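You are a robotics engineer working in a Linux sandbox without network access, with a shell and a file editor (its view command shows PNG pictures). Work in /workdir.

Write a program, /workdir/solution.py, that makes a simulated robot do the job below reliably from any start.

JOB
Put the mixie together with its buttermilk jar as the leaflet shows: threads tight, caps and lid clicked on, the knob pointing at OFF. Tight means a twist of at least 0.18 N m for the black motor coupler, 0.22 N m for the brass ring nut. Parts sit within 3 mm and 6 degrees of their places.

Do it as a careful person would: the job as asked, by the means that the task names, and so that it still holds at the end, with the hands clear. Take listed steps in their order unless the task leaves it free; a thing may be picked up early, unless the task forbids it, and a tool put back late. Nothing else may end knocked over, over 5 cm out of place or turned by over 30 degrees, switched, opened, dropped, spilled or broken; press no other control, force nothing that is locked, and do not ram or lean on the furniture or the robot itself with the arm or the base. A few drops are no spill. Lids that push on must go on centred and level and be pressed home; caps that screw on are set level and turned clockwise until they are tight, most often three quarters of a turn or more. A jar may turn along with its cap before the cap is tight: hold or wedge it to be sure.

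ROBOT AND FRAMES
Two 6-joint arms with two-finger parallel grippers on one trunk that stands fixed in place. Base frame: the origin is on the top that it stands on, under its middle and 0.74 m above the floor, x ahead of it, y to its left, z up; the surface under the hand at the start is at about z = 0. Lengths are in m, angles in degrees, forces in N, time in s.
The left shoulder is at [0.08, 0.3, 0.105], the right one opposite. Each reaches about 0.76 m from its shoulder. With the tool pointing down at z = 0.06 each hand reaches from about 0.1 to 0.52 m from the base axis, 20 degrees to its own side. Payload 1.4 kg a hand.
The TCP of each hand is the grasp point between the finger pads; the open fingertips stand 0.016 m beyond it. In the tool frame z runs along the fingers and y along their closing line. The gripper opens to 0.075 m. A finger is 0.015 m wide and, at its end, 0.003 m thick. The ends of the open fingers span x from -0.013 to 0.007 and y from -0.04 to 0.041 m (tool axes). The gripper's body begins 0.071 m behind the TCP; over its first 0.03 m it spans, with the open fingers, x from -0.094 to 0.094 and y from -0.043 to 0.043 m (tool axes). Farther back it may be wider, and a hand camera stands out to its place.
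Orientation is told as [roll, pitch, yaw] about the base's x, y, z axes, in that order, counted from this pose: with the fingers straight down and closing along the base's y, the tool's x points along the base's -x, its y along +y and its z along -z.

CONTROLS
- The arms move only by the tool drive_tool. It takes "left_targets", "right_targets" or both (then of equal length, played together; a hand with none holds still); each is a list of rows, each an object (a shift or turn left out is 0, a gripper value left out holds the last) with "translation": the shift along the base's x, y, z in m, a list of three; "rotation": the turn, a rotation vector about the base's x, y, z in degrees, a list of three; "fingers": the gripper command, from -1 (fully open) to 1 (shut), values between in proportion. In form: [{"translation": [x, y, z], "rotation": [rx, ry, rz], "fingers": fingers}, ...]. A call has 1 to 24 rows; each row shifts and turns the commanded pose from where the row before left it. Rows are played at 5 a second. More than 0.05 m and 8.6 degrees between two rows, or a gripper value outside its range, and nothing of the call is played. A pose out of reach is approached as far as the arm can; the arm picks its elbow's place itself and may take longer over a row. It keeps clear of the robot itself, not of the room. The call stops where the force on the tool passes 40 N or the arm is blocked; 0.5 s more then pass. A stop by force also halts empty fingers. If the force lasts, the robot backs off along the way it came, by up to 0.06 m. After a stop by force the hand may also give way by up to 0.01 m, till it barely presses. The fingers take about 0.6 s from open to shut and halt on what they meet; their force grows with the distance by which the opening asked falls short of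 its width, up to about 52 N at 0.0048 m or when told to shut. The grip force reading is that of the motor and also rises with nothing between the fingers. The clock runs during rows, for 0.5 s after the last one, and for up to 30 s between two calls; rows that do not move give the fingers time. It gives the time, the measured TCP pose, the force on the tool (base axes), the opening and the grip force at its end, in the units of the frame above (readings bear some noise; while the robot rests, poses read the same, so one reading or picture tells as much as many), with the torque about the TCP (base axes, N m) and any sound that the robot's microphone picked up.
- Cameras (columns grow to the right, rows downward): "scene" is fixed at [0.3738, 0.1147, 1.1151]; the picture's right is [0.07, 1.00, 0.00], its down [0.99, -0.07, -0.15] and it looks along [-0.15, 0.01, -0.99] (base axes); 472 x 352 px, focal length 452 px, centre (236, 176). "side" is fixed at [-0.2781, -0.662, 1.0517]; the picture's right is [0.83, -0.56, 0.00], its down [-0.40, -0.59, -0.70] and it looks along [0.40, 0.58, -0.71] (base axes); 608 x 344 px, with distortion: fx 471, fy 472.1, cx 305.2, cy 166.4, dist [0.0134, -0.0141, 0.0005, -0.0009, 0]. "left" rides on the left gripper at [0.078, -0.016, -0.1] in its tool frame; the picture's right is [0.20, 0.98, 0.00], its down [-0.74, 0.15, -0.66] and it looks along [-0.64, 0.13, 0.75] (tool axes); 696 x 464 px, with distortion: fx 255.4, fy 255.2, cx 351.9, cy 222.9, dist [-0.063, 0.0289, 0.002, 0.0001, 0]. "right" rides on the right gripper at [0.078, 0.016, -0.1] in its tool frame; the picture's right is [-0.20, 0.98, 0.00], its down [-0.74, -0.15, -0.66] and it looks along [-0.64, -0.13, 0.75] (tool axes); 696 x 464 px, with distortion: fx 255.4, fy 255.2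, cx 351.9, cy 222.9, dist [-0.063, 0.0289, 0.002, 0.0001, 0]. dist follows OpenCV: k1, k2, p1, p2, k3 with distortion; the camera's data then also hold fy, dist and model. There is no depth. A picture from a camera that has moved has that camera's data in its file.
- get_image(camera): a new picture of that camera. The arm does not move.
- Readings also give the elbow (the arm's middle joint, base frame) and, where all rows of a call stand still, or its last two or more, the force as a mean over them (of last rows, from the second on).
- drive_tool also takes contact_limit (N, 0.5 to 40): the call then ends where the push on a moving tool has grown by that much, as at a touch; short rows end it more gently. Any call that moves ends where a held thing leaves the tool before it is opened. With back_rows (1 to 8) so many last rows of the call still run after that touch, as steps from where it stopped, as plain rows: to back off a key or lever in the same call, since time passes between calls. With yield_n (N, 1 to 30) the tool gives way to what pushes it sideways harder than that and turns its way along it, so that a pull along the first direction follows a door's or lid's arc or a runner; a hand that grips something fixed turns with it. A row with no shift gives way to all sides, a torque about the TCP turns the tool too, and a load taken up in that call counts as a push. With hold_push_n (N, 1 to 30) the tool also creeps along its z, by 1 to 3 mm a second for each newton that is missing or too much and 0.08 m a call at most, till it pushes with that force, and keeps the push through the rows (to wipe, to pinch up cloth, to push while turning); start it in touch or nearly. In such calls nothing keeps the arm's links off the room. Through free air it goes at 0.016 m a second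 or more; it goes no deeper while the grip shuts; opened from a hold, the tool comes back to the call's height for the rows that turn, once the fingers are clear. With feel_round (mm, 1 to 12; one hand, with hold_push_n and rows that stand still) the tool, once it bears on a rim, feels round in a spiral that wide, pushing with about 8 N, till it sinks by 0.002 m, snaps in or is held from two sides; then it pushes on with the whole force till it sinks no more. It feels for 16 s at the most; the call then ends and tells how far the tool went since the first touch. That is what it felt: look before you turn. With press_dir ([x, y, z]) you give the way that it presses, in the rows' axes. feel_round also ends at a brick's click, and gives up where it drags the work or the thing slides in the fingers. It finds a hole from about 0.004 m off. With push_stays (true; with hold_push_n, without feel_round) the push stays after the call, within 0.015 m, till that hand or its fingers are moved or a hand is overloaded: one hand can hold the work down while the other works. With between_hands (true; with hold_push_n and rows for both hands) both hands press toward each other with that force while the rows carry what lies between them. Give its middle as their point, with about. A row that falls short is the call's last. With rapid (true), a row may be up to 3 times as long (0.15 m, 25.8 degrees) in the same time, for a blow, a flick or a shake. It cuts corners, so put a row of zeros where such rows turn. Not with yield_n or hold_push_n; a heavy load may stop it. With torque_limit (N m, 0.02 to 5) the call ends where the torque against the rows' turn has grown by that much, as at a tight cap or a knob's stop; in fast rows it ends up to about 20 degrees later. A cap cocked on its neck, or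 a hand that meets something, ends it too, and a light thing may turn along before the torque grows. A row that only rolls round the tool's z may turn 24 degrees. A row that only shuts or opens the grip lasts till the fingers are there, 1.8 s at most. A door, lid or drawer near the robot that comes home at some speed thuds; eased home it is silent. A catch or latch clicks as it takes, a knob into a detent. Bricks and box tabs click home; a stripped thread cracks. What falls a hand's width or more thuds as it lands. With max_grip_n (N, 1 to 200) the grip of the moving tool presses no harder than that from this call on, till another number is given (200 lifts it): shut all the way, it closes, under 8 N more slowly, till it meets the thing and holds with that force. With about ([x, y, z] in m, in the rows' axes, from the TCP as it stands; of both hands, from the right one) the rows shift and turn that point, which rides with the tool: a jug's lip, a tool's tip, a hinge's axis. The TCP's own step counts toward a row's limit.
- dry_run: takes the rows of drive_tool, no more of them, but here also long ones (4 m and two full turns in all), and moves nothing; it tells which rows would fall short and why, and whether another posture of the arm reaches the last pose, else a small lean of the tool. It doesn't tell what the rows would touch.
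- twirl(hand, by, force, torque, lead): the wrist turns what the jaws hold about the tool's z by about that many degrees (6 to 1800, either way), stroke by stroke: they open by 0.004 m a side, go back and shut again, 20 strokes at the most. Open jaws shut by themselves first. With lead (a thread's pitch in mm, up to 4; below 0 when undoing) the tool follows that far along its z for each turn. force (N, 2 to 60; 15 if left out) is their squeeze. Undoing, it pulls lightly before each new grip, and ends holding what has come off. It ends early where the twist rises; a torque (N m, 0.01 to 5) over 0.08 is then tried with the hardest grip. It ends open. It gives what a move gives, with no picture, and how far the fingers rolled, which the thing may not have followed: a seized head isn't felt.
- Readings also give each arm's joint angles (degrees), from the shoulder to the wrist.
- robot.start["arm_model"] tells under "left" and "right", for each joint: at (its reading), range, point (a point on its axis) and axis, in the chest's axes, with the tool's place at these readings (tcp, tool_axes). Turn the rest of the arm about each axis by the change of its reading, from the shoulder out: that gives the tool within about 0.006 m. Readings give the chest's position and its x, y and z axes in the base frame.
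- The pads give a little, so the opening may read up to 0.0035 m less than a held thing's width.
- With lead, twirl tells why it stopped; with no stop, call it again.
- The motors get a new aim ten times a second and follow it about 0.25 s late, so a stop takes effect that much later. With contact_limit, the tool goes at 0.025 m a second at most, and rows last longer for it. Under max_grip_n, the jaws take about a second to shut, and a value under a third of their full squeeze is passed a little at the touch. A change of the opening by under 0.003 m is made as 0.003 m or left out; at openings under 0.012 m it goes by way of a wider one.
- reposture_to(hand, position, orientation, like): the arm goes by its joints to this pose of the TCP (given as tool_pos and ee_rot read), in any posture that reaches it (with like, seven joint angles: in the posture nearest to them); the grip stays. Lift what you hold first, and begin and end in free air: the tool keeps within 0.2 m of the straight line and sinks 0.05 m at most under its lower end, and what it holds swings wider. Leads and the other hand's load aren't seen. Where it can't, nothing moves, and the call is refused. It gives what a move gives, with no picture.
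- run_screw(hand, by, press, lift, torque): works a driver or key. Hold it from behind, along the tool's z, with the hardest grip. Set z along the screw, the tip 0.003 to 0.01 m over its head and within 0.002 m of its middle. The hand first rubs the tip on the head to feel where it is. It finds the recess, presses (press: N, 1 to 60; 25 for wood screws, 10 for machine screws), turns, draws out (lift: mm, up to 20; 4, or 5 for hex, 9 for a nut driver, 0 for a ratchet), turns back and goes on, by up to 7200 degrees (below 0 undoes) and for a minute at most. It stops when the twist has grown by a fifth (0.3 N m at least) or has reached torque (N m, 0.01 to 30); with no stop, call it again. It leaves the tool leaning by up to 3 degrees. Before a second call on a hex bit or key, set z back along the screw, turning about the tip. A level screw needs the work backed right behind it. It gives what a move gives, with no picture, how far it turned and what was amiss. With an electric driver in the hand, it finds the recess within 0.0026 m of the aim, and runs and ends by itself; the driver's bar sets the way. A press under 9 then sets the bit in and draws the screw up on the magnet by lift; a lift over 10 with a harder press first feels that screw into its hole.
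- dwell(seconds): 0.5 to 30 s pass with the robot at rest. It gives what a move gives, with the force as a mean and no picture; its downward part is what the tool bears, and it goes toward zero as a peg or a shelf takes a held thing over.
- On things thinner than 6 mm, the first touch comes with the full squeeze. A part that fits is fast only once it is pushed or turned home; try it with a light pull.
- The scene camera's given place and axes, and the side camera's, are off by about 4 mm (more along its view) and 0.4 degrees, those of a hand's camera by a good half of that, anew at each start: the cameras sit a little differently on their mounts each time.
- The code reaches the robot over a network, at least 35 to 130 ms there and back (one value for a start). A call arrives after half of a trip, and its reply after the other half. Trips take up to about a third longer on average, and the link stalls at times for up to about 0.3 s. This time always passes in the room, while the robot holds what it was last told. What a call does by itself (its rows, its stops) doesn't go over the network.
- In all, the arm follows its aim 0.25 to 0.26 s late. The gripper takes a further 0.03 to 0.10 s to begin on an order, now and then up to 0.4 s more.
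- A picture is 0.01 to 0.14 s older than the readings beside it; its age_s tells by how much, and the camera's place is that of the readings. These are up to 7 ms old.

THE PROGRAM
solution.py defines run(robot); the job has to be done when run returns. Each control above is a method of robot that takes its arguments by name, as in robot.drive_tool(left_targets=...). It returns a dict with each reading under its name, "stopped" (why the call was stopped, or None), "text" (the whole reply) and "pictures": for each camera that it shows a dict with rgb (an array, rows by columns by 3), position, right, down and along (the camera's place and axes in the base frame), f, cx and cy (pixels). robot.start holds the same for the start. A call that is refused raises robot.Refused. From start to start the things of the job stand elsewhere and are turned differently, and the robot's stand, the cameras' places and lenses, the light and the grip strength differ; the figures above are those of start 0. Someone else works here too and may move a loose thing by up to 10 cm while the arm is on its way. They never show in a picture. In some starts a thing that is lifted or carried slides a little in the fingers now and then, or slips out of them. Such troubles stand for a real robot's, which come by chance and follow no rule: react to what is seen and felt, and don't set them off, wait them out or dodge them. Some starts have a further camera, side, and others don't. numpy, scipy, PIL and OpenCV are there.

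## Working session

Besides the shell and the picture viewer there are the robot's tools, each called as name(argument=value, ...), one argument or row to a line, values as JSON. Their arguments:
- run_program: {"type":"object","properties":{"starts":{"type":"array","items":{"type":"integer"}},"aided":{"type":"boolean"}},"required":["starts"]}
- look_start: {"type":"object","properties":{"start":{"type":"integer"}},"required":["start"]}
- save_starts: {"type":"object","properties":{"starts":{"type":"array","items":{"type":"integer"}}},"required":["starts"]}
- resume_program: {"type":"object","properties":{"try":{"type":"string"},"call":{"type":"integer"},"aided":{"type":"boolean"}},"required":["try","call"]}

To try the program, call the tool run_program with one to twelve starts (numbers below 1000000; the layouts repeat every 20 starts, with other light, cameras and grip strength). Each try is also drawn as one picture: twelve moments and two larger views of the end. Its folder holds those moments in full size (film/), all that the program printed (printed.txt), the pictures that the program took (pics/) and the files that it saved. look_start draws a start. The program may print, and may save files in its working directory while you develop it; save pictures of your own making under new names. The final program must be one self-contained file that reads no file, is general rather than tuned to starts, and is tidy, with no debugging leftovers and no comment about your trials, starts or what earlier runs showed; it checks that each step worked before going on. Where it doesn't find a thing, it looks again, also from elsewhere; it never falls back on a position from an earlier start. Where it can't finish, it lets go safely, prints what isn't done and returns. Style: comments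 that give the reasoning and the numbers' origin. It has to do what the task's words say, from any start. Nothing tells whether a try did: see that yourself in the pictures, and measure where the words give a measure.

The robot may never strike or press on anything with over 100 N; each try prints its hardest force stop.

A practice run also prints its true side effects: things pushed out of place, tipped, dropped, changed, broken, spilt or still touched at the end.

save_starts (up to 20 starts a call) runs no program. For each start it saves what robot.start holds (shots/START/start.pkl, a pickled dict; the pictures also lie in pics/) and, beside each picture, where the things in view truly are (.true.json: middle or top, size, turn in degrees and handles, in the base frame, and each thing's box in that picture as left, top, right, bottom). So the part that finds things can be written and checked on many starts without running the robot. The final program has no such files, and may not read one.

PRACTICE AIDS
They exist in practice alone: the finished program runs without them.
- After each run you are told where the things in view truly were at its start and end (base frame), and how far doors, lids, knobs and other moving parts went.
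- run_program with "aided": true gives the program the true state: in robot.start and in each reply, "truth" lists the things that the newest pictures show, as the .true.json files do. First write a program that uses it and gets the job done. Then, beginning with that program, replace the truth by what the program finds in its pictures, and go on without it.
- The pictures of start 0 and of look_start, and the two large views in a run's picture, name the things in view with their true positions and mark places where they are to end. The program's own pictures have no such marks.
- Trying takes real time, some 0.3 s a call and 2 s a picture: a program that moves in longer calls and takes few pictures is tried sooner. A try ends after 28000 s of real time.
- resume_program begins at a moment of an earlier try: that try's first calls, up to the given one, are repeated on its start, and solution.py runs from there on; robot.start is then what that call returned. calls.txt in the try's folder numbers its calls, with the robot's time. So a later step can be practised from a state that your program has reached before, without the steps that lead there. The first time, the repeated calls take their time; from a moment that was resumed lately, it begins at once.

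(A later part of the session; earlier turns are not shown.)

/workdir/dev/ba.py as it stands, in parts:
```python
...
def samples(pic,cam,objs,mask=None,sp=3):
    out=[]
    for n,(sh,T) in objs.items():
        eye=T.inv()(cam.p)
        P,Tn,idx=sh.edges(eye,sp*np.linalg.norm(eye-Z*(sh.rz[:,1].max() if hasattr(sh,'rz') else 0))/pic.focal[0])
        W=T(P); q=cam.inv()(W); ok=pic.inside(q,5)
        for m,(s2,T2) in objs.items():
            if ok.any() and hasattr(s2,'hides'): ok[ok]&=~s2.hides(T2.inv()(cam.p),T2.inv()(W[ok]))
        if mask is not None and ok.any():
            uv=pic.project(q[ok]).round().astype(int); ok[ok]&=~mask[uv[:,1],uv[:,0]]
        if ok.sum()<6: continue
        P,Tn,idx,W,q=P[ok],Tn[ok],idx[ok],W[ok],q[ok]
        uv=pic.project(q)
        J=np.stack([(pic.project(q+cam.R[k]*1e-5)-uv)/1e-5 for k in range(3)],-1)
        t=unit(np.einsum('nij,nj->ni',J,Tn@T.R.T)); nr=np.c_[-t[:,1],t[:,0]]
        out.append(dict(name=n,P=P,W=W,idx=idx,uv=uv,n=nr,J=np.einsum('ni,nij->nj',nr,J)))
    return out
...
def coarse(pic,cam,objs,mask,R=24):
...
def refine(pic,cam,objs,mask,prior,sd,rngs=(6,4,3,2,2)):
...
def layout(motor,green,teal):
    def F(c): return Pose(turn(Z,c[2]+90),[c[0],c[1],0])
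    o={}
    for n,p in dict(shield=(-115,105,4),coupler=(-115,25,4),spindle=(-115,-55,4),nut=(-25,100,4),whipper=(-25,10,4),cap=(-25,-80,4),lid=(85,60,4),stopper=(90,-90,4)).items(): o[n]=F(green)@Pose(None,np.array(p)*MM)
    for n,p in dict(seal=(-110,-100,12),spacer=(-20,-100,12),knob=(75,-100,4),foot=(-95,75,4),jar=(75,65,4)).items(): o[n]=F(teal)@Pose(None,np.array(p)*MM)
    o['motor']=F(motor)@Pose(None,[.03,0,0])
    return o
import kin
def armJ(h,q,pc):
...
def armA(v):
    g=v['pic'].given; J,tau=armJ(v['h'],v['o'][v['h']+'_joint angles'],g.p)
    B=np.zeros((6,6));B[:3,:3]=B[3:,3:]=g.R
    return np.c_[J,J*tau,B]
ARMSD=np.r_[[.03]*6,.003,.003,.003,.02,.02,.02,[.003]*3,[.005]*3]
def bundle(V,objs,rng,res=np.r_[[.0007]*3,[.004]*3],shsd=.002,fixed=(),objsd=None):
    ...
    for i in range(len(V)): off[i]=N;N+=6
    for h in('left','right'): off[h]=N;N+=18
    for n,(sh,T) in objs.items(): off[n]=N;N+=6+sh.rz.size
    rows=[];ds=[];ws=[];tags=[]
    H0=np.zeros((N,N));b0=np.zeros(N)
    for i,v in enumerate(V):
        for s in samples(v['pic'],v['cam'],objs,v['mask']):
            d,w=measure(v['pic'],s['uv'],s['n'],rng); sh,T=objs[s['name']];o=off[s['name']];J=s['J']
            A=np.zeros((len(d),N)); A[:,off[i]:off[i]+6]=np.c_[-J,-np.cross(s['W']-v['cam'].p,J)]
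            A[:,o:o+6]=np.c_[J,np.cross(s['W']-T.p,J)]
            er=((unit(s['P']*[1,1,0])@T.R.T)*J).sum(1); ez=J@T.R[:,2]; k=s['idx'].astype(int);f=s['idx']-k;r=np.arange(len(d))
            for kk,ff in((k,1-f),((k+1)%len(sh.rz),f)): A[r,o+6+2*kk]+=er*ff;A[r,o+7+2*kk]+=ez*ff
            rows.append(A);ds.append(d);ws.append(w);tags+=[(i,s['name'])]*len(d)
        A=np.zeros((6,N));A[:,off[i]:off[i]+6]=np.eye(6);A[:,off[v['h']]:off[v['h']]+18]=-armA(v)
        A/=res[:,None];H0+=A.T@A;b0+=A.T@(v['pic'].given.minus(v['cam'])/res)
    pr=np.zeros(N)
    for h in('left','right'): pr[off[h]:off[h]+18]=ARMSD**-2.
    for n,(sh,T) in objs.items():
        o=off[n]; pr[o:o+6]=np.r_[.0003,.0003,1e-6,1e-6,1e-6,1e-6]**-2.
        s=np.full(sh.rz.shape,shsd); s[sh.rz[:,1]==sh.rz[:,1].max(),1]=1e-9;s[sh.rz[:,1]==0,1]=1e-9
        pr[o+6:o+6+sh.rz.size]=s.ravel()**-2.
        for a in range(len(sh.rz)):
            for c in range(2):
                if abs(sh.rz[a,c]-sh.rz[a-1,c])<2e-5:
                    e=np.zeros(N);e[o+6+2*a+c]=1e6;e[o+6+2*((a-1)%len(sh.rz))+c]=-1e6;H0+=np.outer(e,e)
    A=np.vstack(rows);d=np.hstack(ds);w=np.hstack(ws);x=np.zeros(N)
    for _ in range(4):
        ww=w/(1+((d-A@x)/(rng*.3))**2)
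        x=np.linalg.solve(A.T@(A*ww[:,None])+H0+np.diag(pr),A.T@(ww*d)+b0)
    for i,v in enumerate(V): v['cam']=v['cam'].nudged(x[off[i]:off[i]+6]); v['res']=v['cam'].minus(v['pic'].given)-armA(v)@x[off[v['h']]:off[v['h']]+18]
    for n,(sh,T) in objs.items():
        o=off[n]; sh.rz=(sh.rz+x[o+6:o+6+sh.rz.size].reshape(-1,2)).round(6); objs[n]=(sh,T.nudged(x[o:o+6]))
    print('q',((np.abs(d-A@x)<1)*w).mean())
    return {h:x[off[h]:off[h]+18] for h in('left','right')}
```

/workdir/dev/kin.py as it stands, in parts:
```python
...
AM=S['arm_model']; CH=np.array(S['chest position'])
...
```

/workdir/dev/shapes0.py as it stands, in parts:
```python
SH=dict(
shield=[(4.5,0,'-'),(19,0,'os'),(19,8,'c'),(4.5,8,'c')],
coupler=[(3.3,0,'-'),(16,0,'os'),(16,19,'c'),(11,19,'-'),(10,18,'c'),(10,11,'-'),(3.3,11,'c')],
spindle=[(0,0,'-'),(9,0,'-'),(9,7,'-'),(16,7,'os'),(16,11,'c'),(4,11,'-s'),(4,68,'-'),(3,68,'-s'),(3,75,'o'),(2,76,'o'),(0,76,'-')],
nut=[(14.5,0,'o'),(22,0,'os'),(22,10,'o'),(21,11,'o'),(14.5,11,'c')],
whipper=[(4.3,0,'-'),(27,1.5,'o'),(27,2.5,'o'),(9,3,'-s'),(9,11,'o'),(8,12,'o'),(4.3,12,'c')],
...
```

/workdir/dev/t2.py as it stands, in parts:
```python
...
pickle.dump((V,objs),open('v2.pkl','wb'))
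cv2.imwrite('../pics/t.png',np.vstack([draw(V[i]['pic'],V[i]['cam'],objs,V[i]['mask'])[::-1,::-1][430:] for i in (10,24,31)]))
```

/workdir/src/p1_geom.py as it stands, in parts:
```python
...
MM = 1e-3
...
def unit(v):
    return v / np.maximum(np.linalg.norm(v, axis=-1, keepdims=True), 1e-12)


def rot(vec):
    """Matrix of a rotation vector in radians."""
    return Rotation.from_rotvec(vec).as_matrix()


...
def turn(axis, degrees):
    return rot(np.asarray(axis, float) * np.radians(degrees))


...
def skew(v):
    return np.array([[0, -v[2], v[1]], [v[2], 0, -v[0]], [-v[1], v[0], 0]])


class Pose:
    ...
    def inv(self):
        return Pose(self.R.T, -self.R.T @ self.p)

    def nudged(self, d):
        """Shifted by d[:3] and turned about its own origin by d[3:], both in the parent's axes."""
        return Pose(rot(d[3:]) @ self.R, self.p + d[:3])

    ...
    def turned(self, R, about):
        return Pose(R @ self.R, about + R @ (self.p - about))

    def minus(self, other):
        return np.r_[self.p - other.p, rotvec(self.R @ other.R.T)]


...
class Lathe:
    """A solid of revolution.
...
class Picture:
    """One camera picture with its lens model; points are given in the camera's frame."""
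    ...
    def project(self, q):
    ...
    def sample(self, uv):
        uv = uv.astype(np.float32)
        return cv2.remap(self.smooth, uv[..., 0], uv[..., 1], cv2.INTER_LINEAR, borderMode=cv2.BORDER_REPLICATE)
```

run_program(
  starts=[9,0,11],
  aided=true,
)

```text
start 9: the program ran to its end; ended at 261 s after 181 calls; force stops 0; side effects: none; picture: runs/005_start9/film.png
truly, at the start (base frame, m): mixie motor middle [0.277, 0.11, 0.059], turned -92.0 degrees; grey drip shield middle [0.242, -0.065, 0.008], turned -90.0 degrees; jar spindle middle [0.242, -0.225, 0.042], turned -90.0 degrees; black jar foot middle [0.227, 0.48, 0.037], turned -85.0 degrees; red seal middle [0.223, 0.304, 0.015], turned -85.0 degrees; steel mixie jar middle [0.396, 0.462, 0.038], turned -85.0 degrees; orange spacer middle [0.313, 0.311, 0.016], turned -85.0 degrees; wavy whipper middle [0.332, -0.16, 0.01], turned -90.0 degrees; black motor coupler middle [0.242, -0.145, 0.014], turned -90.0 degrees; brass ring nut middle [0.332, -0.07, 0.01], turned -90.0 degrees; blue spindle cap middle [0.332, -0.25, 0.013], turned -90.0 degrees; white jar lid middle [0.442, -0.11, 0.018], turned -90.0 degrees; red lid stopper middle [0.447, -0.26, 0.015], turned -90.0 degrees; speed knob middle [0.408, 0.318, 0.013], turned -85.0 degrees; teal tray middle [0.325, 0.412, 0.011], turned -85.0 degrees; dark green tray middle [0.357, -0.17, 0.007], turned -90.0 degrees
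truly, at the end (base frame, m): mixie motor middle [0.277, 0.11, 0.059], turned -92.0 degrees; grey drip shield middle [0.242, -0.065, 0.008], turned -90.0 degrees; jar spindle middle [0.242, -0.225, 0.042], turned -90.0 degrees; black jar foot middle [0.227, 0.48, 0.037], turned -85.0 degrees; red seal middle [0.223, 0.304, 0.015], turned -85.0 degrees; steel mixie jar middle [0.396, 0.462, 0.038], turned -85.0 degrees; orange spacer middle [0.313, 0.311, 0.016], turned -85.0 degrees; wavy whipper middle [0.332, -0.16, 0.01], turned -90.0 degrees; black motor coupler middle [0.242, -0.145, 0.014], turned -90.0 degrees; brass ring nut middle [0.332, -0.07, 0.01], turned -90.0 degrees; blue spindle cap middle [0.332, -0.25, 0.013], turned -90.0 degrees; white jar lid middle [0.442, -0.11, 0.018], turned -90.0 degrees; red lid stopper middle [0.447, -0.26, 0.015], turned -90.0 degrees; speed knob middle [0.408, 0.318, 0.013], turned -85.0 degrees; teal tray middle [0.325, 0.412, 0.011], turned -85.0 degrees; dishcloth middle [0.156, -0.497, 0.019], its own corners [[0.114, -0.474, 0.001], [0.111, -0.553, 0.007], [0.253, -0.544, 0.002], [0.3, -0.422, 0.001]], 27% lying open
1798713710.18405 297.8769180774689

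start 0: the program ran to its end; ended at 247 s after 181 calls; force stops 0; side effects: none; picture: runs/005_start0/film.png
truly, at the start (base frame, m): mixie motor middle [0.332, 0.091, 0.059], turned -88.0 degrees; grey drip shield middle [0.242, -0.065, 0.008], turned -90.0 degrees; jar spindle middle [0.242, -0.225, 0.042], turned -90.0 degrees; black jar foot middle [0.242, 0.464, 0.037], turned -90.0 degrees; red seal middle [0.224, 0.29, 0.015], turned -90.0 degrees; steel mixie jar middle [0.41, 0.432, 0.038], turned -90.0 degrees; orange spacer middle [0.314, 0.289, 0.016], turned -90.0 degrees; wavy whipper middle [0.332, -0.16, 0.01], turned -90.0 degrees; black motor coupler middle [0.242, -0.145, 0.014], turned -90.0 degrees; brass ring nut middle [0.332, -0.07, 0.01], turned -90.0 degrees; blue spindle cap middle [0.332, -0.25, 0.013], turned -90.0 degrees; white jar lid middle [0.442, -0.11, 0.018], turned -90.0 degrees; red lid stopper middle [0.447, -0.26, 0.015], turned -90.0 degrees; speed knob middle [0.409, 0.289, 0.013], turned -90.0 degrees; teal tray middle [0.334, 0.389, 0.011], turned -90.0 degrees; dark green tray middle [0.357, -0.17, 0.007], turned -90.0 degrees
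truly, at the end (base frame, m): mixie motor middle [0.332, 0.091, 0.059], turned -88.0 degrees; grey drip shield middle [0.242, -0.065, 0.008], turned -90.0 degrees; jar spindle middle [0.242, -0.225, 0.042], turned -90.0 degrees; black jar foot middle [0.242, 0.464, 0.037], turned -90.0 degrees; red seal middle [0.224, 0.29, 0.015], turned -90.0 degrees; steel mixie jar middle [0.41, 0.432, 0.038], turned -90.0 degrees; orange spacer middle [0.314, 0.289, 0.016], turned -90.0 degrees; wavy whipper middle [0.332, -0.16, 0.01], turned -90.0 degrees; black motor coupler middle [0.242, -0.145, 0.014], turned -90.0 degrees; brass ring nut middle [0.332, -0.07, 0.01], turned -90.0 degrees; blue spindle cap middle [0.332, -0.25, 0.013], turned -90.0 degrees; white jar lid middle [0.442, -0.11, 0.018], turned -90.0 degrees; red lid stopper middle [0.447, -0.26, 0.015], turned -90.0 degrees; speed knob middle [0.409, 0.289, 0.013], turned -90.0 degrees; teal tray middle [0.334, 0.389, 0.011], turned -90.0 degrees; dishcloth middle [0.156, -0.497, 0.019], its own corners [[0.114, -0.474, 0.001], [0.111, -0.553, 0.007], [0.253, -0.544, 0.002], [0.3, -0.422, 0.001]], 27% lying open
1798713709.537146 296.88635754585266

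start 11: the program ran to its end; ended at 248 s after 181 calls; force stops 0; side effects: none; picture: runs/005_start11/film.png
truly, at the start (base frame, m): mixie motor middle [0.284, 0.11, 0.059], turned -96.0 degrees; grey drip shield middle [0.242, -0.065, 0.008], turned -90.0 degrees; jar spindle middle [0.242, -0.225, 0.042], turned -90.0 degrees; black jar foot middle [0.265, 0.465, 0.037], turned -90.0 degrees; red seal middle [0.247, 0.29, 0.015], turned -90.0 degrees; steel mixie jar middle [0.432, 0.434, 0.038], turned -90.0 degrees; orange spacer middle [0.337, 0.29, 0.016], turned -90.0 degrees; wavy whipper middle [0.332, -0.16, 0.01], turned -90.0 degrees; black motor coupler middle [0.242, -0.145, 0.014], turned -90.0 degrees; brass ring nut middle [0.332, -0.07, 0.01], turned -90.0 degrees; blue spindle cap middle [0.332, -0.25, 0.013], turned -90.0 degrees; white jar lid middle [0.442, -0.11, 0.018], turned -90.0 degrees; red lid stopper middle [0.447, -0.26, 0.015], turned -90.0 degrees; speed knob middle [0.432, 0.29, 0.013], turned -90.0 degrees; teal tray middle [0.357, 0.39, 0.011], turned -90.0 degrees; dark green tray middle [0.357, -0.17, 0.007], turned -90.0 degrees
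truly, at the end (base frame, m): mixie motor middle [0.284, 0.11, 0.059], turned -96.0 degrees; grey drip shield middle [0.242, -0.065, 0.008], turned -90.0 degrees; jar spindle middle [0.242, -0.225, 0.042], turned -90.0 degrees; black jar foot middle [0.265, 0.465, 0.037], turned -90.0 degrees; red seal middle [0.247, 0.29, 0.015], turned -90.0 degrees; steel mixie jar middle [0.432, 0.434, 0.038], turned -90.0 degrees; orange spacer middle [0.337, 0.29, 0.016], turned -90.0 degrees; wavy whipper middle [0.332, -0.16, 0.01], turned -90.0 degrees; black motor coupler middle [0.242, -0.145, 0.014], turned -90.0 degrees; brass ring nut middle [0.332, -0.07, 0.01], turned -90.0 degrees; blue spindle cap middle [0.332, -0.25, 0.013], turned -90.0 degrees; white jar lid middle [0.442, -0.11, 0.018], turned -90.0 degrees; red lid stopper middle [0.447, -0.26, 0.015], turned -90.0 degrees; speed knob middle [0.432, 0.29, 0.013], turned -90.0 degrees; teal tray middle [0.357, 0.39, 0.011], turned -90.0 degrees; dishcloth middle [0.156, -0.497, 0.019], its own corners [[0.114, -0.474, 0.001], [0.111, -0.553, 0.007], [0.253, -0.544, 0.002], [0.3, -0.422, 0.001]], 27% lying open
1798713708.99173 284.28773975372314
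```

```bash
cd /workdir/dev
python3 - <<'EOF'
import re
s=open('shapes0.py').read()
s=s[:s.index('coupler=')]+'''coupler=[(2.7,0,'-'),(16,0,'os'),(16,19,'c'),(11.5,19,'-'),(10.5,18,'c'),(10.5,9,'-'),(2.7,9,'c')],
spindle=[(0,0,'-'),(9,0,'os'),(9,9,'-'),(16,9,'os'),(16,15,'c'),(4,15,'-s'),(4,68,'-'),(3,68,'-s'),(3,75,'o'),(2,76,'o'),(0,76,'-')],
nut=[(14.4,0,'o'),(22,0,'os'),(22,10,'o'),(21,11,'o'),(14.4,11,'c')],
whipper=[(4.2,0,'-'),(27,2,'o'),(27,3,'o'),(9,3.1,'-s'),(9,11,'o'),(8,12,'o'),(4.2,12,'c')],
cap=[(0,0,'-'),(11,0,'os'),(11,13,'os'),(9,17,'c'),(0,17,'-')],
lid=[(50,0,'-'),(55,0,'-'),(55,6,'-'),(62,6,'os'),(62,10,'o'),(16,15,'-s'),(16,26,'o'),(15,27,'-'),(10,27,'c'),(10,12,'-')],
stopper=[(0,0,'-'),(9,0,'os'),(9,8,'-'),(16,8,'os'),(16,18,'os'),(13,21,'c'),(0,21,'-')],
knob=[(0,0,'-'),(18,0,'os'),(18,15,'os'),(16,18,'o'),(0,18,'-')],
seal=[(14.5,0,'-'),(26,0,'os'),(26,5,'c'),(14.5,5,'-')],
spacer=[(4.5,0,'-'),(10,0,'os'),(10,7,'c'),(9.3,8,'o'),(4.5,8,'o')],
foot=[(44,0,'-'),(46,0,'os'),(46,39,'-'),(50,39,'os'),(50,47,'c'),(46.2,47,'c'),(46.2,43,'-'),(14.2,43,'-s'),(14.2,63,'o'),(12,65,'-'),(9,65,'c'),(4.4,65,'c'),(4.4,40,'-'),(44,40,'-')],
jar=[(15,0,'o'),(46,0,'os'),(57,65,'-'),(60,65.5,'o'),(60,67,'o'),(58.5,68,'-'),(56.5,67.5,'c'),(43,2,'-'),(15,2,'o')],
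motor=[(0,60,'-'),(56,60,'-'),(56,100,'cs'),(56,112,'o'),(54,114,'o'),(49,114,'o'),(47,112,'o'),(47,100,'c'),(4,100,'-'),(4,110,'-'),(3.2,110,'-'),(3.2,116,'-'),(2,117,'-'),(0,117,'-')])
'''
open('shapes0.py','w').write(s.replace('(4.5,0,\'-\'),(19','(4,0,\'-\'),(19').replace("(4.5,8,'c')","(4,8,'c')"))
s=open('ba.py').read()
s=s.replace("np.r_[.0003,.0003,1e-6","np.r_[.00001,.00001,1e-6").replace("A=np.zeros((len(d),N));","A=np.zeros((len(d),N),'f4');").replace("rows.append(A);","rows.append(sp.csr_matrix(A,dtype=float));").replace("A=np.vstack(rows)","A=sp.vstack(rows).tocsr()").replace("np.linalg.solve(A.T@(A*ww[:,None])+H0","np.linalg.solve((A.T@sp.diags(ww)@A).toarray()+H0").replace("import kin","import kin, scipy.sparse as sp")
s+='''
def dev_masks():
    masks={}
    for h in('left','right'):
        m=np.zeros((464,696),'u1')
        P=np.array([[200,0],[146,100],[175,165],[268,272],[282,272],[292,170],[335,110],[445,110],[410,298],[424,298],[568,172],[520,55],[490,0]])
        if h=='right': P[:,0]=689-P[:,0]
        cv2.fillPoly(m,[P],1); masks[h]=cv2.dilate(m,np.ones((15,15)))[::-1,::-1]>0
    return masks
'''
open('ba.py','w').write(s)
EOF
cat > t3.py <<'EOF'
from ba import *
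np.set_printoptions(suppress=True,linewidth=200)
st=int(sys.argv[1])
lay={9:((.277,.11,-92),(.357,-.17,-90),(.325,.412,-85)),0:((.332,.091,-88),(.357,-.17,-90),(.334,.389,-90.2)),11:((.284,.11,-96),(.357,-.17,-90),(.357,.39,-90))}[st]
L=pickle.load(open(f'/workdir/runs/005_start{st}/log.pkl','rb'))
if st==9: L+=pickle.load(open(f'/workdir/runs/004_start{st}/log.pkl','rb'))[10:]
objs={n:(Lathe(SH[n]),T) for n,T in layout(*lay).items()}
masks=dev_masks()
V=[];sd=np.r_[[.005]*3,[.05]*3]
for i,(h,o,p) in enumerate(L):
    pic=Picture(p); cam=coarse(pic,pic.given,objs,masks[h])
    cam,H,q=refine(pic,cam,objs,masks[h],pic.given,sd)
    V.append(dict(h=h,o=o,pic=pic,cam=cam,H=H,q=q,mask=masks[h]))
res=np.r_[[.002]*3,[.008]*3]
for h in('left','right'):
    W=[v for v in V if v['h']==h]; x=np.zeros(18)
    A=np.array([armA(v)/res[:,None] for v in W]); d=np.array([v['cam'].minus(v['pic'].given)/res for v in W])
    for it in range(6):
        w=1/(1+((d-A@x)**2).sum(1)/6)
        x=np.linalg.solve(np.einsum('n,nij,nik->jk',w,A,A)+np.diag(ARMSD**-2.),np.einsum('n,nij,ni->j',w,A,d))
    for v in W: v['cam']=v['pic'].given.nudged(armA(v)@x)
for rng in (5,4): a=bundle(V,objs,rng,shsd=1e-6)
for rng in (4,3,3,2,2): a=bundle(V,objs,rng,res=res,shsd=.0005)
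for h in a: print(h,np.degrees(a[h][:12]).round(2),(a[h][12:15]*1e3).round(1),np.degrees(a[h][15:]).round(2))
for n,(sh,T) in objs.items(): print(n,(T.p*1e3).round(1),str((sh.rz*1e3).round(1).tolist()).replace(' ','').replace('.0',''))
for v in V:
    v['cam'],v['H'],v['q']=refine(v['pic'],v['cam'],objs,v['mask'],v['cam'],sd,(2,2))
    v['pic'].smooth=None;v['mask']=None
pickle.dump((V,objs),open(f'c{st}.pkl','wb'))
EOF
export OMP_NUM_THREADS=1 OPENBLAS_NUM_THREADS=1; (python3 t3.py 0 | grep -E 'left|right|motor|jar|foot' > o0; python3 t3.py 11| grep -E 'left|right|motor|jar|foot' >o11) & time python3 t3.py 9 | grep -v '^q'; wait; cat o0 o11
```

```text
left [-0.3   0.73 -1.46  1.06  0.05  1.28  0.    0.01  0.12  0.33 -0.26 -0.39] [-2.   0.1  4.6] [-0.08  0.09  0.07]
right [ 0.13  0.66 -1.18  0.84  0.83 -2.11  0.   -0.01  0.12  0.17  0.23  0.02] [ 1.6 -0.2  4.4] [0.08 0.16 0.02]
shield [242. -65.   4.] [[4,0],[18.8,0],[18.8,8],[4,8]]
coupler [ 242. -145.    4.] [[3.1,0],[15.9,0],[15.9,19],[11.5,19],[10.6,17.5],[10.6,10.9],[3.1,10.9]]
spindle [ 242. -225.    4.] [[0,0],[9.3,0],[9.3,9.4],[16.1,9.4],[16.1,15],[3.9,15],[3.9,68],[3,68],[3,75.2],[1.8,76],[0,76]]
nut [332.1 -70.    4. ] [[14.2,0],[21.7,0],[21.7,10.6],[21.4,11],[14.2,11]]
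whipper [ 332. -160.    4.] [[4,0],[27.1,2.5],[27.1,2.9],[8.7,3.1],[8.7,11.2],[8.4,12],[4,12]]
cap [ 332. -250.    4.] [[0,0],[10.7,0],[10.7,11.2],[9.5,17],[0,17]]
lid [ 442. -110.    4.] [[50,0],[55,0],[55,6.3],[62.1,6.3],[62.1,10.3],[17,15],[17,27.1],[15,26.1],[10.7,26.1],[10.7,12]]
stopper [ 447. -260.    4.] [[0,0],[8.4,0],[8.4,7.4],[15.7,7.4],[15.7,17.8],[13.2,21],[0,21]]
seal [224.  302.8  12. ] [[14.5,0],[25.7,0],[25.7,5],[14.5,5]]
spacer [313.7 310.6  12. ] [[4.8,-0],[10.1,-0],[10.1,6.4],[8.8,8],[4.8,8]]
knob [408.4 318.9   4. ] [[0,-0],[18.2,-0],[18.2,14.4],[15.6,18],[0,18]]
foot [223.9 478.4   4. ] [[44,0],[45.4,0],[45.4,38.7],[49.8,38.7],[49.8,46.8],[45.9,46.8],[45.9,43],[14.3,43],[14.3,63.5],[12,65],[9.2,65],[3.9,65],[3.9,40],[44,40]]
jar [394.1 483.3   4. ] [[15.4,0],[49,0],[59.2,64.7],[60.1,65.4],[60.1,65.5],[58.5,68],[56.4,67.2],[43,4.3],[15.4,4.3]]
motor [307.1 109.    0. ] [[0,60],[55.7,60],[55.7,100.2],[55.7,111.8],[54.1,113.8],[48,113.8],[46.4,111],[46.4,100.2],[4,100.2],[4,110],[3.2,110],[3.2,116],[2,117],[0,117]]
left [-0.54 -0.84  0.93 -1.19 -1.15  1.76  0.    0.05  0.01  0.2   0.04  0.4 ] [0.4 0.6 0.9] [ 0.23  0.08 -0.01]
right [-0.13 -1.73  0.71 -0.96 -1.33  0.24  0.    0.12  0.03  0.25  0.37  0.07] [-0.2  0.2  0. ] [ 0.14 -0.05 -0.03]
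foot [239.3 464.3   4. ] [[44,0],[45.5,0],[45.5,38.6],[49.9,38.6],[49.9,47],[45.9,47],[45.9,43],[14.3,43],[14.3,63.8],[12,65],[9.1,65],[4.1,65],[4.1,40],[44,40]]
jar [409.3 453.7   4. ] [[15.2,0],[49.2,0],[59.2,64.7],[60.2,65.9],[60.2,65.4],[58.5,68],[56.4,67.1],[43,4.3],[15.2,4.3]]
motor [361.9  92.2  -0. ] [[0,60],[55.8,60],[55.8,100],[55.8,111.5],[54,113.7],[47.7,113.7],[46.4,111],[46.4,100],[4,100],[4,110],[3.2,110],[3.2,116],[2,117],[0,117]]
left [ 0.68  1.66 -1.35  1.84  0.53 -4.    0.   -0.05  0.11  0.18 -0.41  0.64] [-1.2 -1.1  5.5] [ 0.09 -0.03  0.15]
right [-0.86  0.16 -0.22  0.54 -0.96  1.78  0.    0.01  0.03  0.31  0.47  0.31] [-0.5  1.1 -0.1] [0.18 0.11 0.18]
foot [262. 465.   4.] [[44,0],[45.4,0],[45.4,38.2],[49.9,38.2],[49.9,47],[45.8,47],[45.8,43],[14.2,43],[14.2,63.6],[12,65],[9,65],[4.4,65],[4.4,40],[44,40]]
jar [432. 455.   4.] [[15.4,0],[49,0],[59.2,64.7],[59.9,65.9],[59.9,65.9],[58.5,68],[56.4,67.1],[43,4.6],[15.4,4.6]]
motor [313.9 106.9  -0. ] [[0,60],[55.8,60],[55.8,99.9],[55.8,111.9],[54.2,113.8],[47.9,113.8],[46.6,111.1],[46.6,100],[4,100],[4,110],[3.2,110],[3.2,116],[2,117],[0,117]]
real	0m33.275s
user	0m32.467s
sys	0m0.509s
```

```bash
cd /workdir/dev; cat > t4.py <<'EOF'
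from ba import *
np.set_printoptions(suppress=True,linewidth=200,precision=2)
im=np.full((6*150,6*230,3),255,'u1');row=0
for st in (9,0,11):
    V,objs=pickle.load(open(f'c{st}.pkl','rb'))
    for h in('left','right'):
        W=[v for v in V[:74] if v['h']==h]
        Q=np.array([v['o'][h+'_joint angles'] for v in W])[:,[0,1,3,4,5,6]]
        dirs=np.sign(np.diff(Q,axis=0,prepend=Q[:1]))
        JT=[armJ(h,v['o'][h+'_joint angles'],v['pic'].given.p) for v in W]
        C=[np.linalg.inv(v['H']/9+np.diag(np.r_[[.02]*3,[.1]*3]**-2.))+np.diag(np.r_[[.0002]*3,[.001]*3]**2) for v in W]
        Lw=np.array([np.linalg.cholesky(np.linalg.inv(c)).T for c in C])
        d=np.array([v['cam'].minus(v['pic'].given) for v in W])
        for name in ('base','dir'):
            A=np.array([np.c_[armA(v),J*s*(name=='dir'),np.c_[np.vstack([np.eye(3),0*np.eye(3)])]] for v,(J,t),s in zip(W,JT,dirs)]); sd=np.r_[ARMSD,[.005]*6,[.002]*3]
            Aw=Lw@A; dw=np.einsum('nij,nj->ni',Lw,d); x=np.zeros(len(sd))
            for it in range(8):
                w=1/(1+((dw-Aw@x)**2).sum(1)/12)
                x=np.linalg.solve(np.einsum('n,nij,nik->jk',w,Aw,Aw)+np.diag(sd**-2.),np.einsum('n,nij,ni->j',w,Aw,dw))
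            print(st,h,name,'chi',np.median(((dw-Aw@x)**2).sum(1)).round(1),*([np.degrees(x[:12]),x[12:15]*1e3,np.degrees(x[15:18]),'dir',np.degrees(x[18:24]),x[24:]*1e3] if name=='dir' else []))
        x[18:24]=0
        for v,(J,t),L,a,dd,s in zip(W,JT,Lw,A,d,dirs):
            Jw=L@J; Ci=np.linalg.inv(Jw.T@Jw+np.eye(6)/.006**2); e=np.degrees(Ci@Jw.T@L@(dd-a@x)+x[6:12]*(t-np.mean([k[1] for k in JT],0)))
            for j in range(6):
                tt=[k[1][j] for k in JT]; u=(t[j]-min(tt))/(np.ptp(tt)+1e-9) if j else np.random.rand()
                cv2.circle(im,(int(j*230+10+u*210),int(row*150+75-e[j]*90)),2,(0,0,255) if s[j]>0 else (255,0,0),-1)
                cv2.rectangle(im,(j*230,row*150),(j*230+229,row*150+149),(0,0,0)); cv2.putText(im,f'{min(tt):.2f} {max(tt):.2f}',(j*230+5,row*150+12),0,.4,(0,0,0))
        row+=1
cv2.imwrite('../pics/t.png',im)
L=pickle.load(open('../runs/005_start0/log2.pkl','rb'))
a=[(255*(l[2]['rgb'][::-1,::-1,::-1]/255.)**.6).astype('u1') for l in L]
cv2.imwrite('../pics/t2.png',np.vstack([np.hstack([a[0],a[2]]),np.hstack([a[4],a[13]])]))
EOF
python3 t4.py
```

```text
9 left base chi 13.8
9 left dir chi 10.1 [-0.26 -0.65  0.33  1.11  0.18  1.34  0.    0.09 -0.02  0.26  0.22  0.46] [-0.86  1.82  1.62] [-0.05  0.   -0.05] dir [-0.07 -0.08 -0.01  0.02  0.    0.02] [ 6.82 -1.71 -2.2 ]
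9 right base chi 6.1
9 right dir chi 3.0 [ 0.25 -0.65 -0.38  1.09  0.84 -2.03  0.    0.06  0.13  0.16  0.21  0.39] [1.18 0.8  3.26] [0.02 0.15 0.04] dir [-0.12 -0.04 -0.05 -0.01 -0.05  0.  ] [ 5.41  2.36 -1.5 ]
0 left base chi 4.9
0 left dir chi 2.0 [-0.39 -0.53 -0.06 -0.94 -1.07  1.9   0.    0.05  0.08  0.15  0.41  0.15] [ 0.34 -0.05  1.26] [ 0.32  0.06 -0.03] dir [-0.11 -0.05 -0.02  0.   -0.03 -0.03] [-1.35  0.97 -0.26]
0 right base chi 6.8
0 right dir chi 4.1 [-0.36 -0.72 -0.77 -1.03 -1.47  0.04  0.    0.08  0.17  0.14  0.47 -0.09] [-0.11  0.32  0.02] [ 0.24 -0.05 -0.04] dir [-0.12 -0.04 -0.06 -0.   -0.05 -0.01] [-3.78 -0.92  0.06]
11 left base chi 10.2
11 left dir chi 4.3 [ 0.31 -0.   -0.05  2.57  0.43 -4.35  0.    0.02 -0.02  0.25  0.27  0.59] [-0.17 -1.09  4.88] [ 0.04 -0.08  0.11] dir [-0.13 -0.04  0.01  0.   -0.03  0.01] [ 8.03 -2.64 -2.94]
11 right base chi 4.3
11 right dir chi 1.5 [-0.27 -0.62 -0.52  1.01 -0.83  2.28  0.    0.06  0.11  0.23  0.57  0.38] [-0.98  0.9  -0.16] [0.12 0.08 0.19] dir [-0.13 -0.04 -0.04 -0.   -0.04 -0.01] [ 4.24 -1.51 -1.14]
```

View /workdir/pics/t.png

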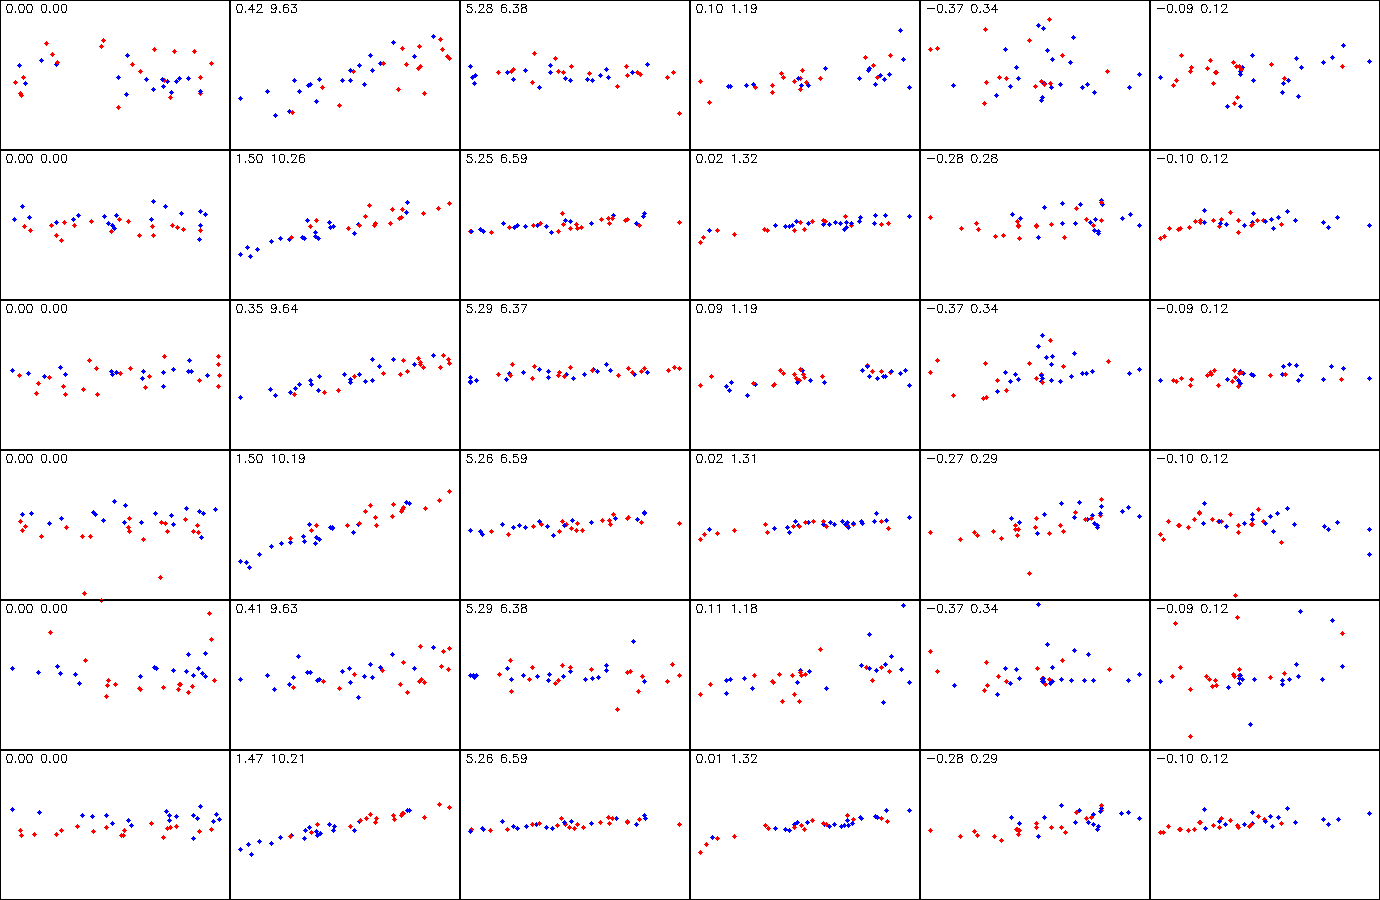

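View /workdir/pics/t2.png

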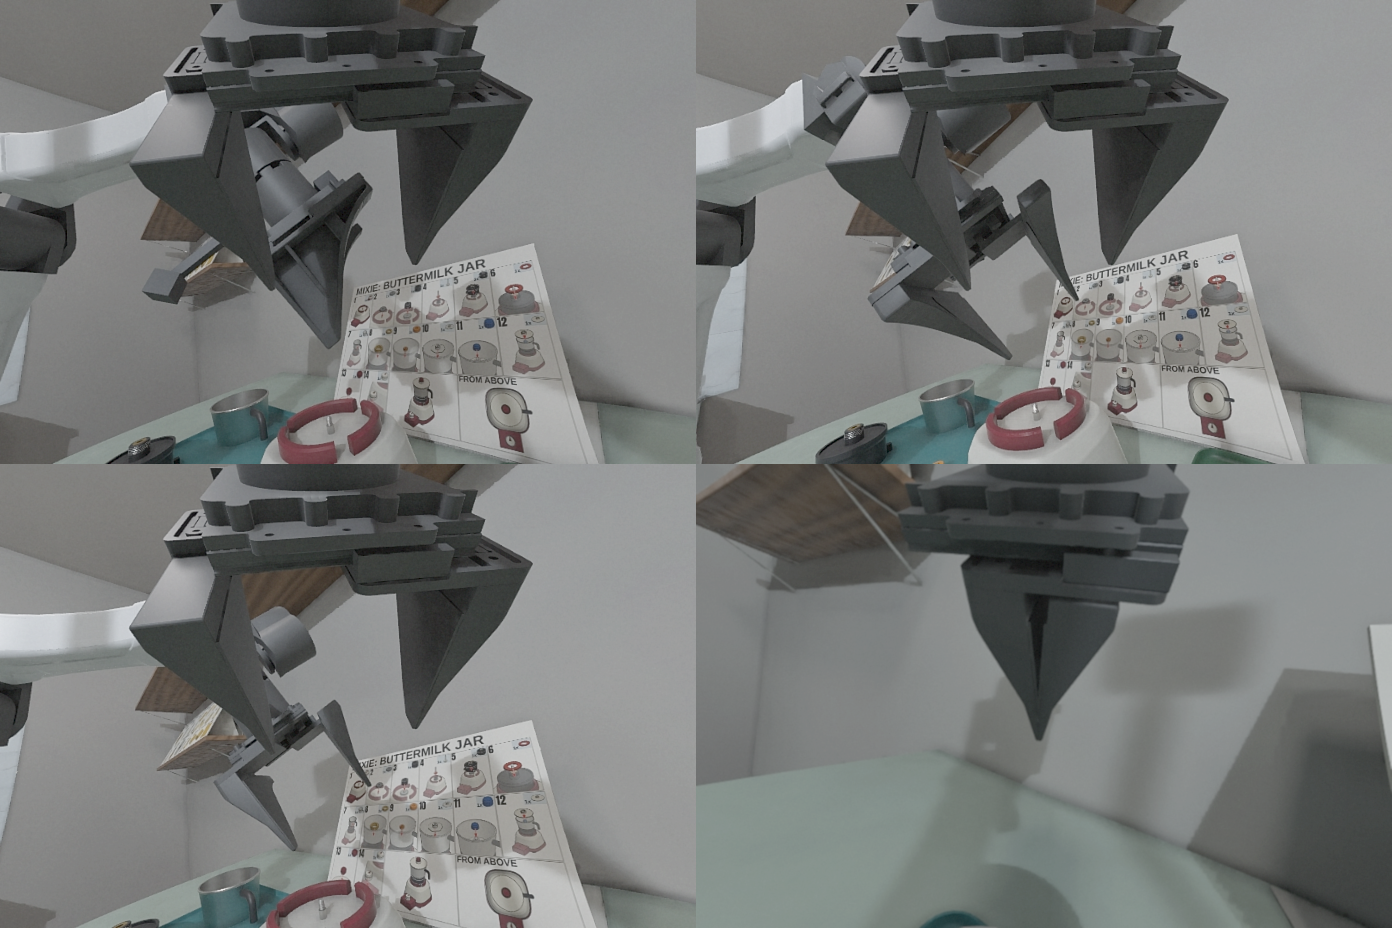

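```bash
cd /workdir/dev; cat > t5.py <<'EOF'
from ba import *
np.set_printoptions(suppress=True,linewidth=220,precision=2)
def chain(h,q):
    m=kin.AM[h]; R=np.eye(3); t=np.zeros(3); A=[];P=[];Rs=[]
    for i in (0,1,3,4,5,6):
        a=unit(np.array(m['axis'][i])); p=np.array(m['point'][i])
        P.append(R@p+t+kin.CH);A.append(R@a);Rs.append(R)
        Ri=turn(a,q[i]-m['at'][i]); t=t+R@(p-Ri@p); R=R@Ri
    return np.array(A),np.array(P),Rs+[R],R@np.array(m['tcp'])+t+kin.CH
SAG=np.radians([0,.06,.08,.22,.35,.35]);PLAY=np.radians([-.12,-.04,-.04,0,-.04,0])
def model(h,q,g,s,x):
    A,P,Rs,_=chain(h,q); J,tau=armJ(h,q,g.p)
    dq=x[:6]+(SAG+x[6:12])*tau+PLAY*s
    T=Pose()
    for j in range(6): T=T@Pose().turned(rot(A[j]*dq[j]),P[j])
    B=np.zeros((6,6));B[:3,:3]=B[3:,3:]=g.R
    qq=np.radians(np.array(q)[[0,1,3,4,5,6]]-[0,20,90,60,90,0])
    E=np.c_[B,np.hstack([np.vstack([R,0*R]) for R in Rs[:6]]),np.hstack([np.vstack([-skew(g.p-p)@R,R]) for R,p in zip(Rs,P)]),J*qq]
    return (T@g).nudged(E@x[12:]),np.c_[J,J*tau,E]
out={}
if __name__=='__main__':
  for st in (9,0,11):
    V,objs=pickle.load(open(f'c{st}.pkl','rb'))
    for h in('left','right'):
        W=[v for v in V[:74] if v['h']==h]
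        Q=np.array([v['o'][h+'_joint angles'] for v in W])
        dirs=np.sign(np.diff(Q,axis=0,prepend=Q[:1]))[:,[0,1,3,4,5,6]]
        C=[np.linalg.inv(v['H']/9+np.diag(np.r_[[.02]*3,[.1]*3]**-2.))+np.diag(np.r_[[.0002]*3,[.001]*3]**2) for v in W]
        Lw=np.array([np.linalg.cholesky(np.linalg.inv(c)).T for c in C])
        print(st,h,'fk err',np.abs([chain(h,q)[3]-v['o'][h+'_tool_pos'] for q,v in zip(Q,W)]).max(0)*1e3,end=' ')
        for a,b,c in ((1e-7,1e-7,1e-7),(.003,1e-7,1e-7),(1e-7,.004,1e-7),(1e-7,1e-7,.01),(.002,.003,.01)):
            sd=np.r_[[.03]*6,np.radians([.02,.02,.02,.1,.1,.1]),[.002]*3,[.004]*3,[a]*18,[b]*18,[c]*6];x=np.zeros(len(sd))
            for it in range(6):
                M=[model(h,q,v['pic'].given,s,x) for v,q,s in zip(W,Q,dirs)]
                Aw=Lw@np.array([m[1] for m in M]); dw=np.einsum('nij,nj->ni',Lw,np.array([v['cam'].minus(m[0]) for v,m in zip(W,M)]))
                w=1/(1+(dw**2).sum(1)/12)
                x+=np.linalg.solve(np.einsum('n,nij,nik->jk',w,Aw,Aw)+np.diag(sd**-2.),np.einsum('n,nij,ni->j',w,Aw,dw)-x/sd**2)
            print(np.median((dw**2).sum(1)).round(1),end=' ')
        print('\n  ',np.degrees(x[:6]),(x[12:15]*1e3).round(1),(x[18:36]*1e3).round(1),x[54:]*100);out[st,h]=x
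  pickle.dump(out,open('x.pkl','wb'))
EOF
python3 t5.py; cat > t6.py <<'EOF'
from t5 import *
from lib0 import E
xs=pickle.load(open('x.pkl','rb'))
L=pickle.load(open('../runs/005_start0/log2.pkl','rb'))
def ortho(pic,camT,u,v,o):
    a,b=np.meshgrid(np.arange(-80,80,.25),np.arange(-110,25,.25))
    P=(a[...,None]*u+b[...,None]*v+o)*MM
    im=(255*(pic.sample(pic.project(camT.inv()(P)))[:,:,::-1]/255)**.55).astype('u1').copy()
    for k in range(-80,80,10):
        for m in range(-110,25,10): cv2.circle(im,((k+80)*4,(m+110)*4),3 if k==0 and m==0 else 1,(0,0,255) if k%50==0 or m%50==0 else (0,255,255),-1)
    return im
ims=[]
for i,u,o in ((0,X,37.5*Y*-1),(2,Y,0*X),(4,Y,0*X)):
    h,r,p=L[i];pic=Picture(p)
    cam=model('right',r['right_joint angles'],pic.given,0,xs[0,'right'])[0]
    x=xs[0,'left'].copy();x[12:18]=0
    T=model('left',r['left_joint angles'],Pose(E(*r['left_ee_rot']),r['left_tool_pos']),0,x)[0]
    print((T.inv()@cam).p)
    ims.append(ortho(pic,T.inv()@cam,u,Z,o))
for i,u,o in ((5,X,37.5*Y),(6,X,-37.5*Y),(5,Y,0*X)):
    h,r,p=L[i];pic=Picture(p);T=Pose(E(*r[h+'_ee_rot']),r[h+'_tool_pos'])
    ims.append(ortho(pic,T.inv()@pic.given,u,Z,o)); print(h,(T.inv()@pic.given).p*1e3)
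print([(l[1][l[0]+'_finger_gap'],l[1][l[0]+'_grip_force']) for l in L[5:]])
cv2.imwrite('../pics/t.png',np.vstack([np.hstack(ims[:3]),np.hstack(ims[3:])]))
EOF
python3 t6.py
```

```text
9 left fk err [0.51 0.45 0.47] 27.5 12.5 18.2 21.9 3.7 
   [-0.23  0.06 -0.28  1.24  0.24  1.31] [-0.6  1.6  2.3] [ 7.3 -1.4 -1.4 -0.6 -0.1 -1.4  0.4 -0.1  0.5 -0.2 -0.1  0.5  0.2 -0.1 -1.3  0.2 -0.1 -0.8] [ 0.38 -0.13 -0.12 -0.02 -0.43  0.06]
9 right fk err [0.43 0.62 0.48] 11.1 2.4 6.8 7.0 0.8 
   [ 0.13 -0.14 -0.13  0.9   0.55 -2.08] [1.1 1.2 2.5] [ 5.6  2.  -0.8 -0.2 -0.1 -0.8 -0.2 -0.1 -0.3 -0.6 -0.1  0.3  0.2 -0.1  0.3  0.1  0.1 -1.2] [ 0.05 -0.12  0.19  0.21 -0.03 -0.07]
0 left fk err [0.5  0.47 0.59] 4.8 2.4 3.1 3.6 1.2 
   [-0.33 -0.39 -0.04 -0.77 -1.17  1.93] [ 0.3 -0.1  1.3] [-1.3  0.9 -0.3 -0.1  0.1 -0.3 -0.1  0.1  0.1  0.8  0.1 -0.2  0.2  0.1 -0.2  0.1  0.1 -1.1] [ 0.1   0.04  0.01 -0.05 -0.42 -0.03]
0 right fk err [0.56 0.56 0.5 ] 8.3 3.2 4.2 4.7 0.7 
   [-0.53 -0.28 -0.48 -0.92 -1.83 -0.  ] [-0.3 -0.   0.1] [-3.2 -1.6 -0.1 -0.1  0.1 -0.1  0.1  0.1  0.  -0.5  0.1 -0.2  0.   0.1 -0.2  0.   0.1 -0.1] [ 0.11  0.2   0.21  0.07 -0.32  0.01]
11 left fk err [0.41 0.48 0.59] 35.0 7.1 29.9 29.7 7.7 
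   [ 0.35 -0.35 -0.13  2.41  0.86 -4.3 ] [-0.1 -0.2  3.2] [ 6.9 -2.6 -1.4  1.7 -0.3 -1.4  0.4 -0.2  1.1  0.3 -0.2  0.8  0.2 -0.2 -1.6  0.2 -0.5 -2.6] [ 0.34 -0.29 -0.24 -0.1   0.2  -0.04]
11 right fk err [0.4  0.52 0.49] 7.3 1.4 4.5 5.3 0.7 
   [-0.3  -0.33 -0.36  0.89 -1.04  2.21] [-1.   0.4  0.2] [ 4.1 -1.7 -0.8 -0.1 -0.2 -0.8 -0.1 -0.2 -0.3 -0.4 -0.2  0.4  0.1 -0.2  0.5  0.1  0.   0.2] [-0.07 -0.07  0.19  0.13 -0.27 -0.05]
[-0.02 -0.23 -0.  ]
[-0.24  0.02 -0.  ]
[ 0.23 -0.02 -0.01]
left [  78.45  -15.19 -101.51]
right [  78.12   15.91 -100.22]
left [  78.45  -15.19 -101.51]
[(0.0751, 0.1), (0.0751, 0.0), (0.0559, 0.1), (0.0559, 0.0), (0.0381, 0.2), (0.0381, 0.1), (0.0189, 0.1), (0.0189, 0.0), (0.0, 39.7), (0.0, 40.1)]
```

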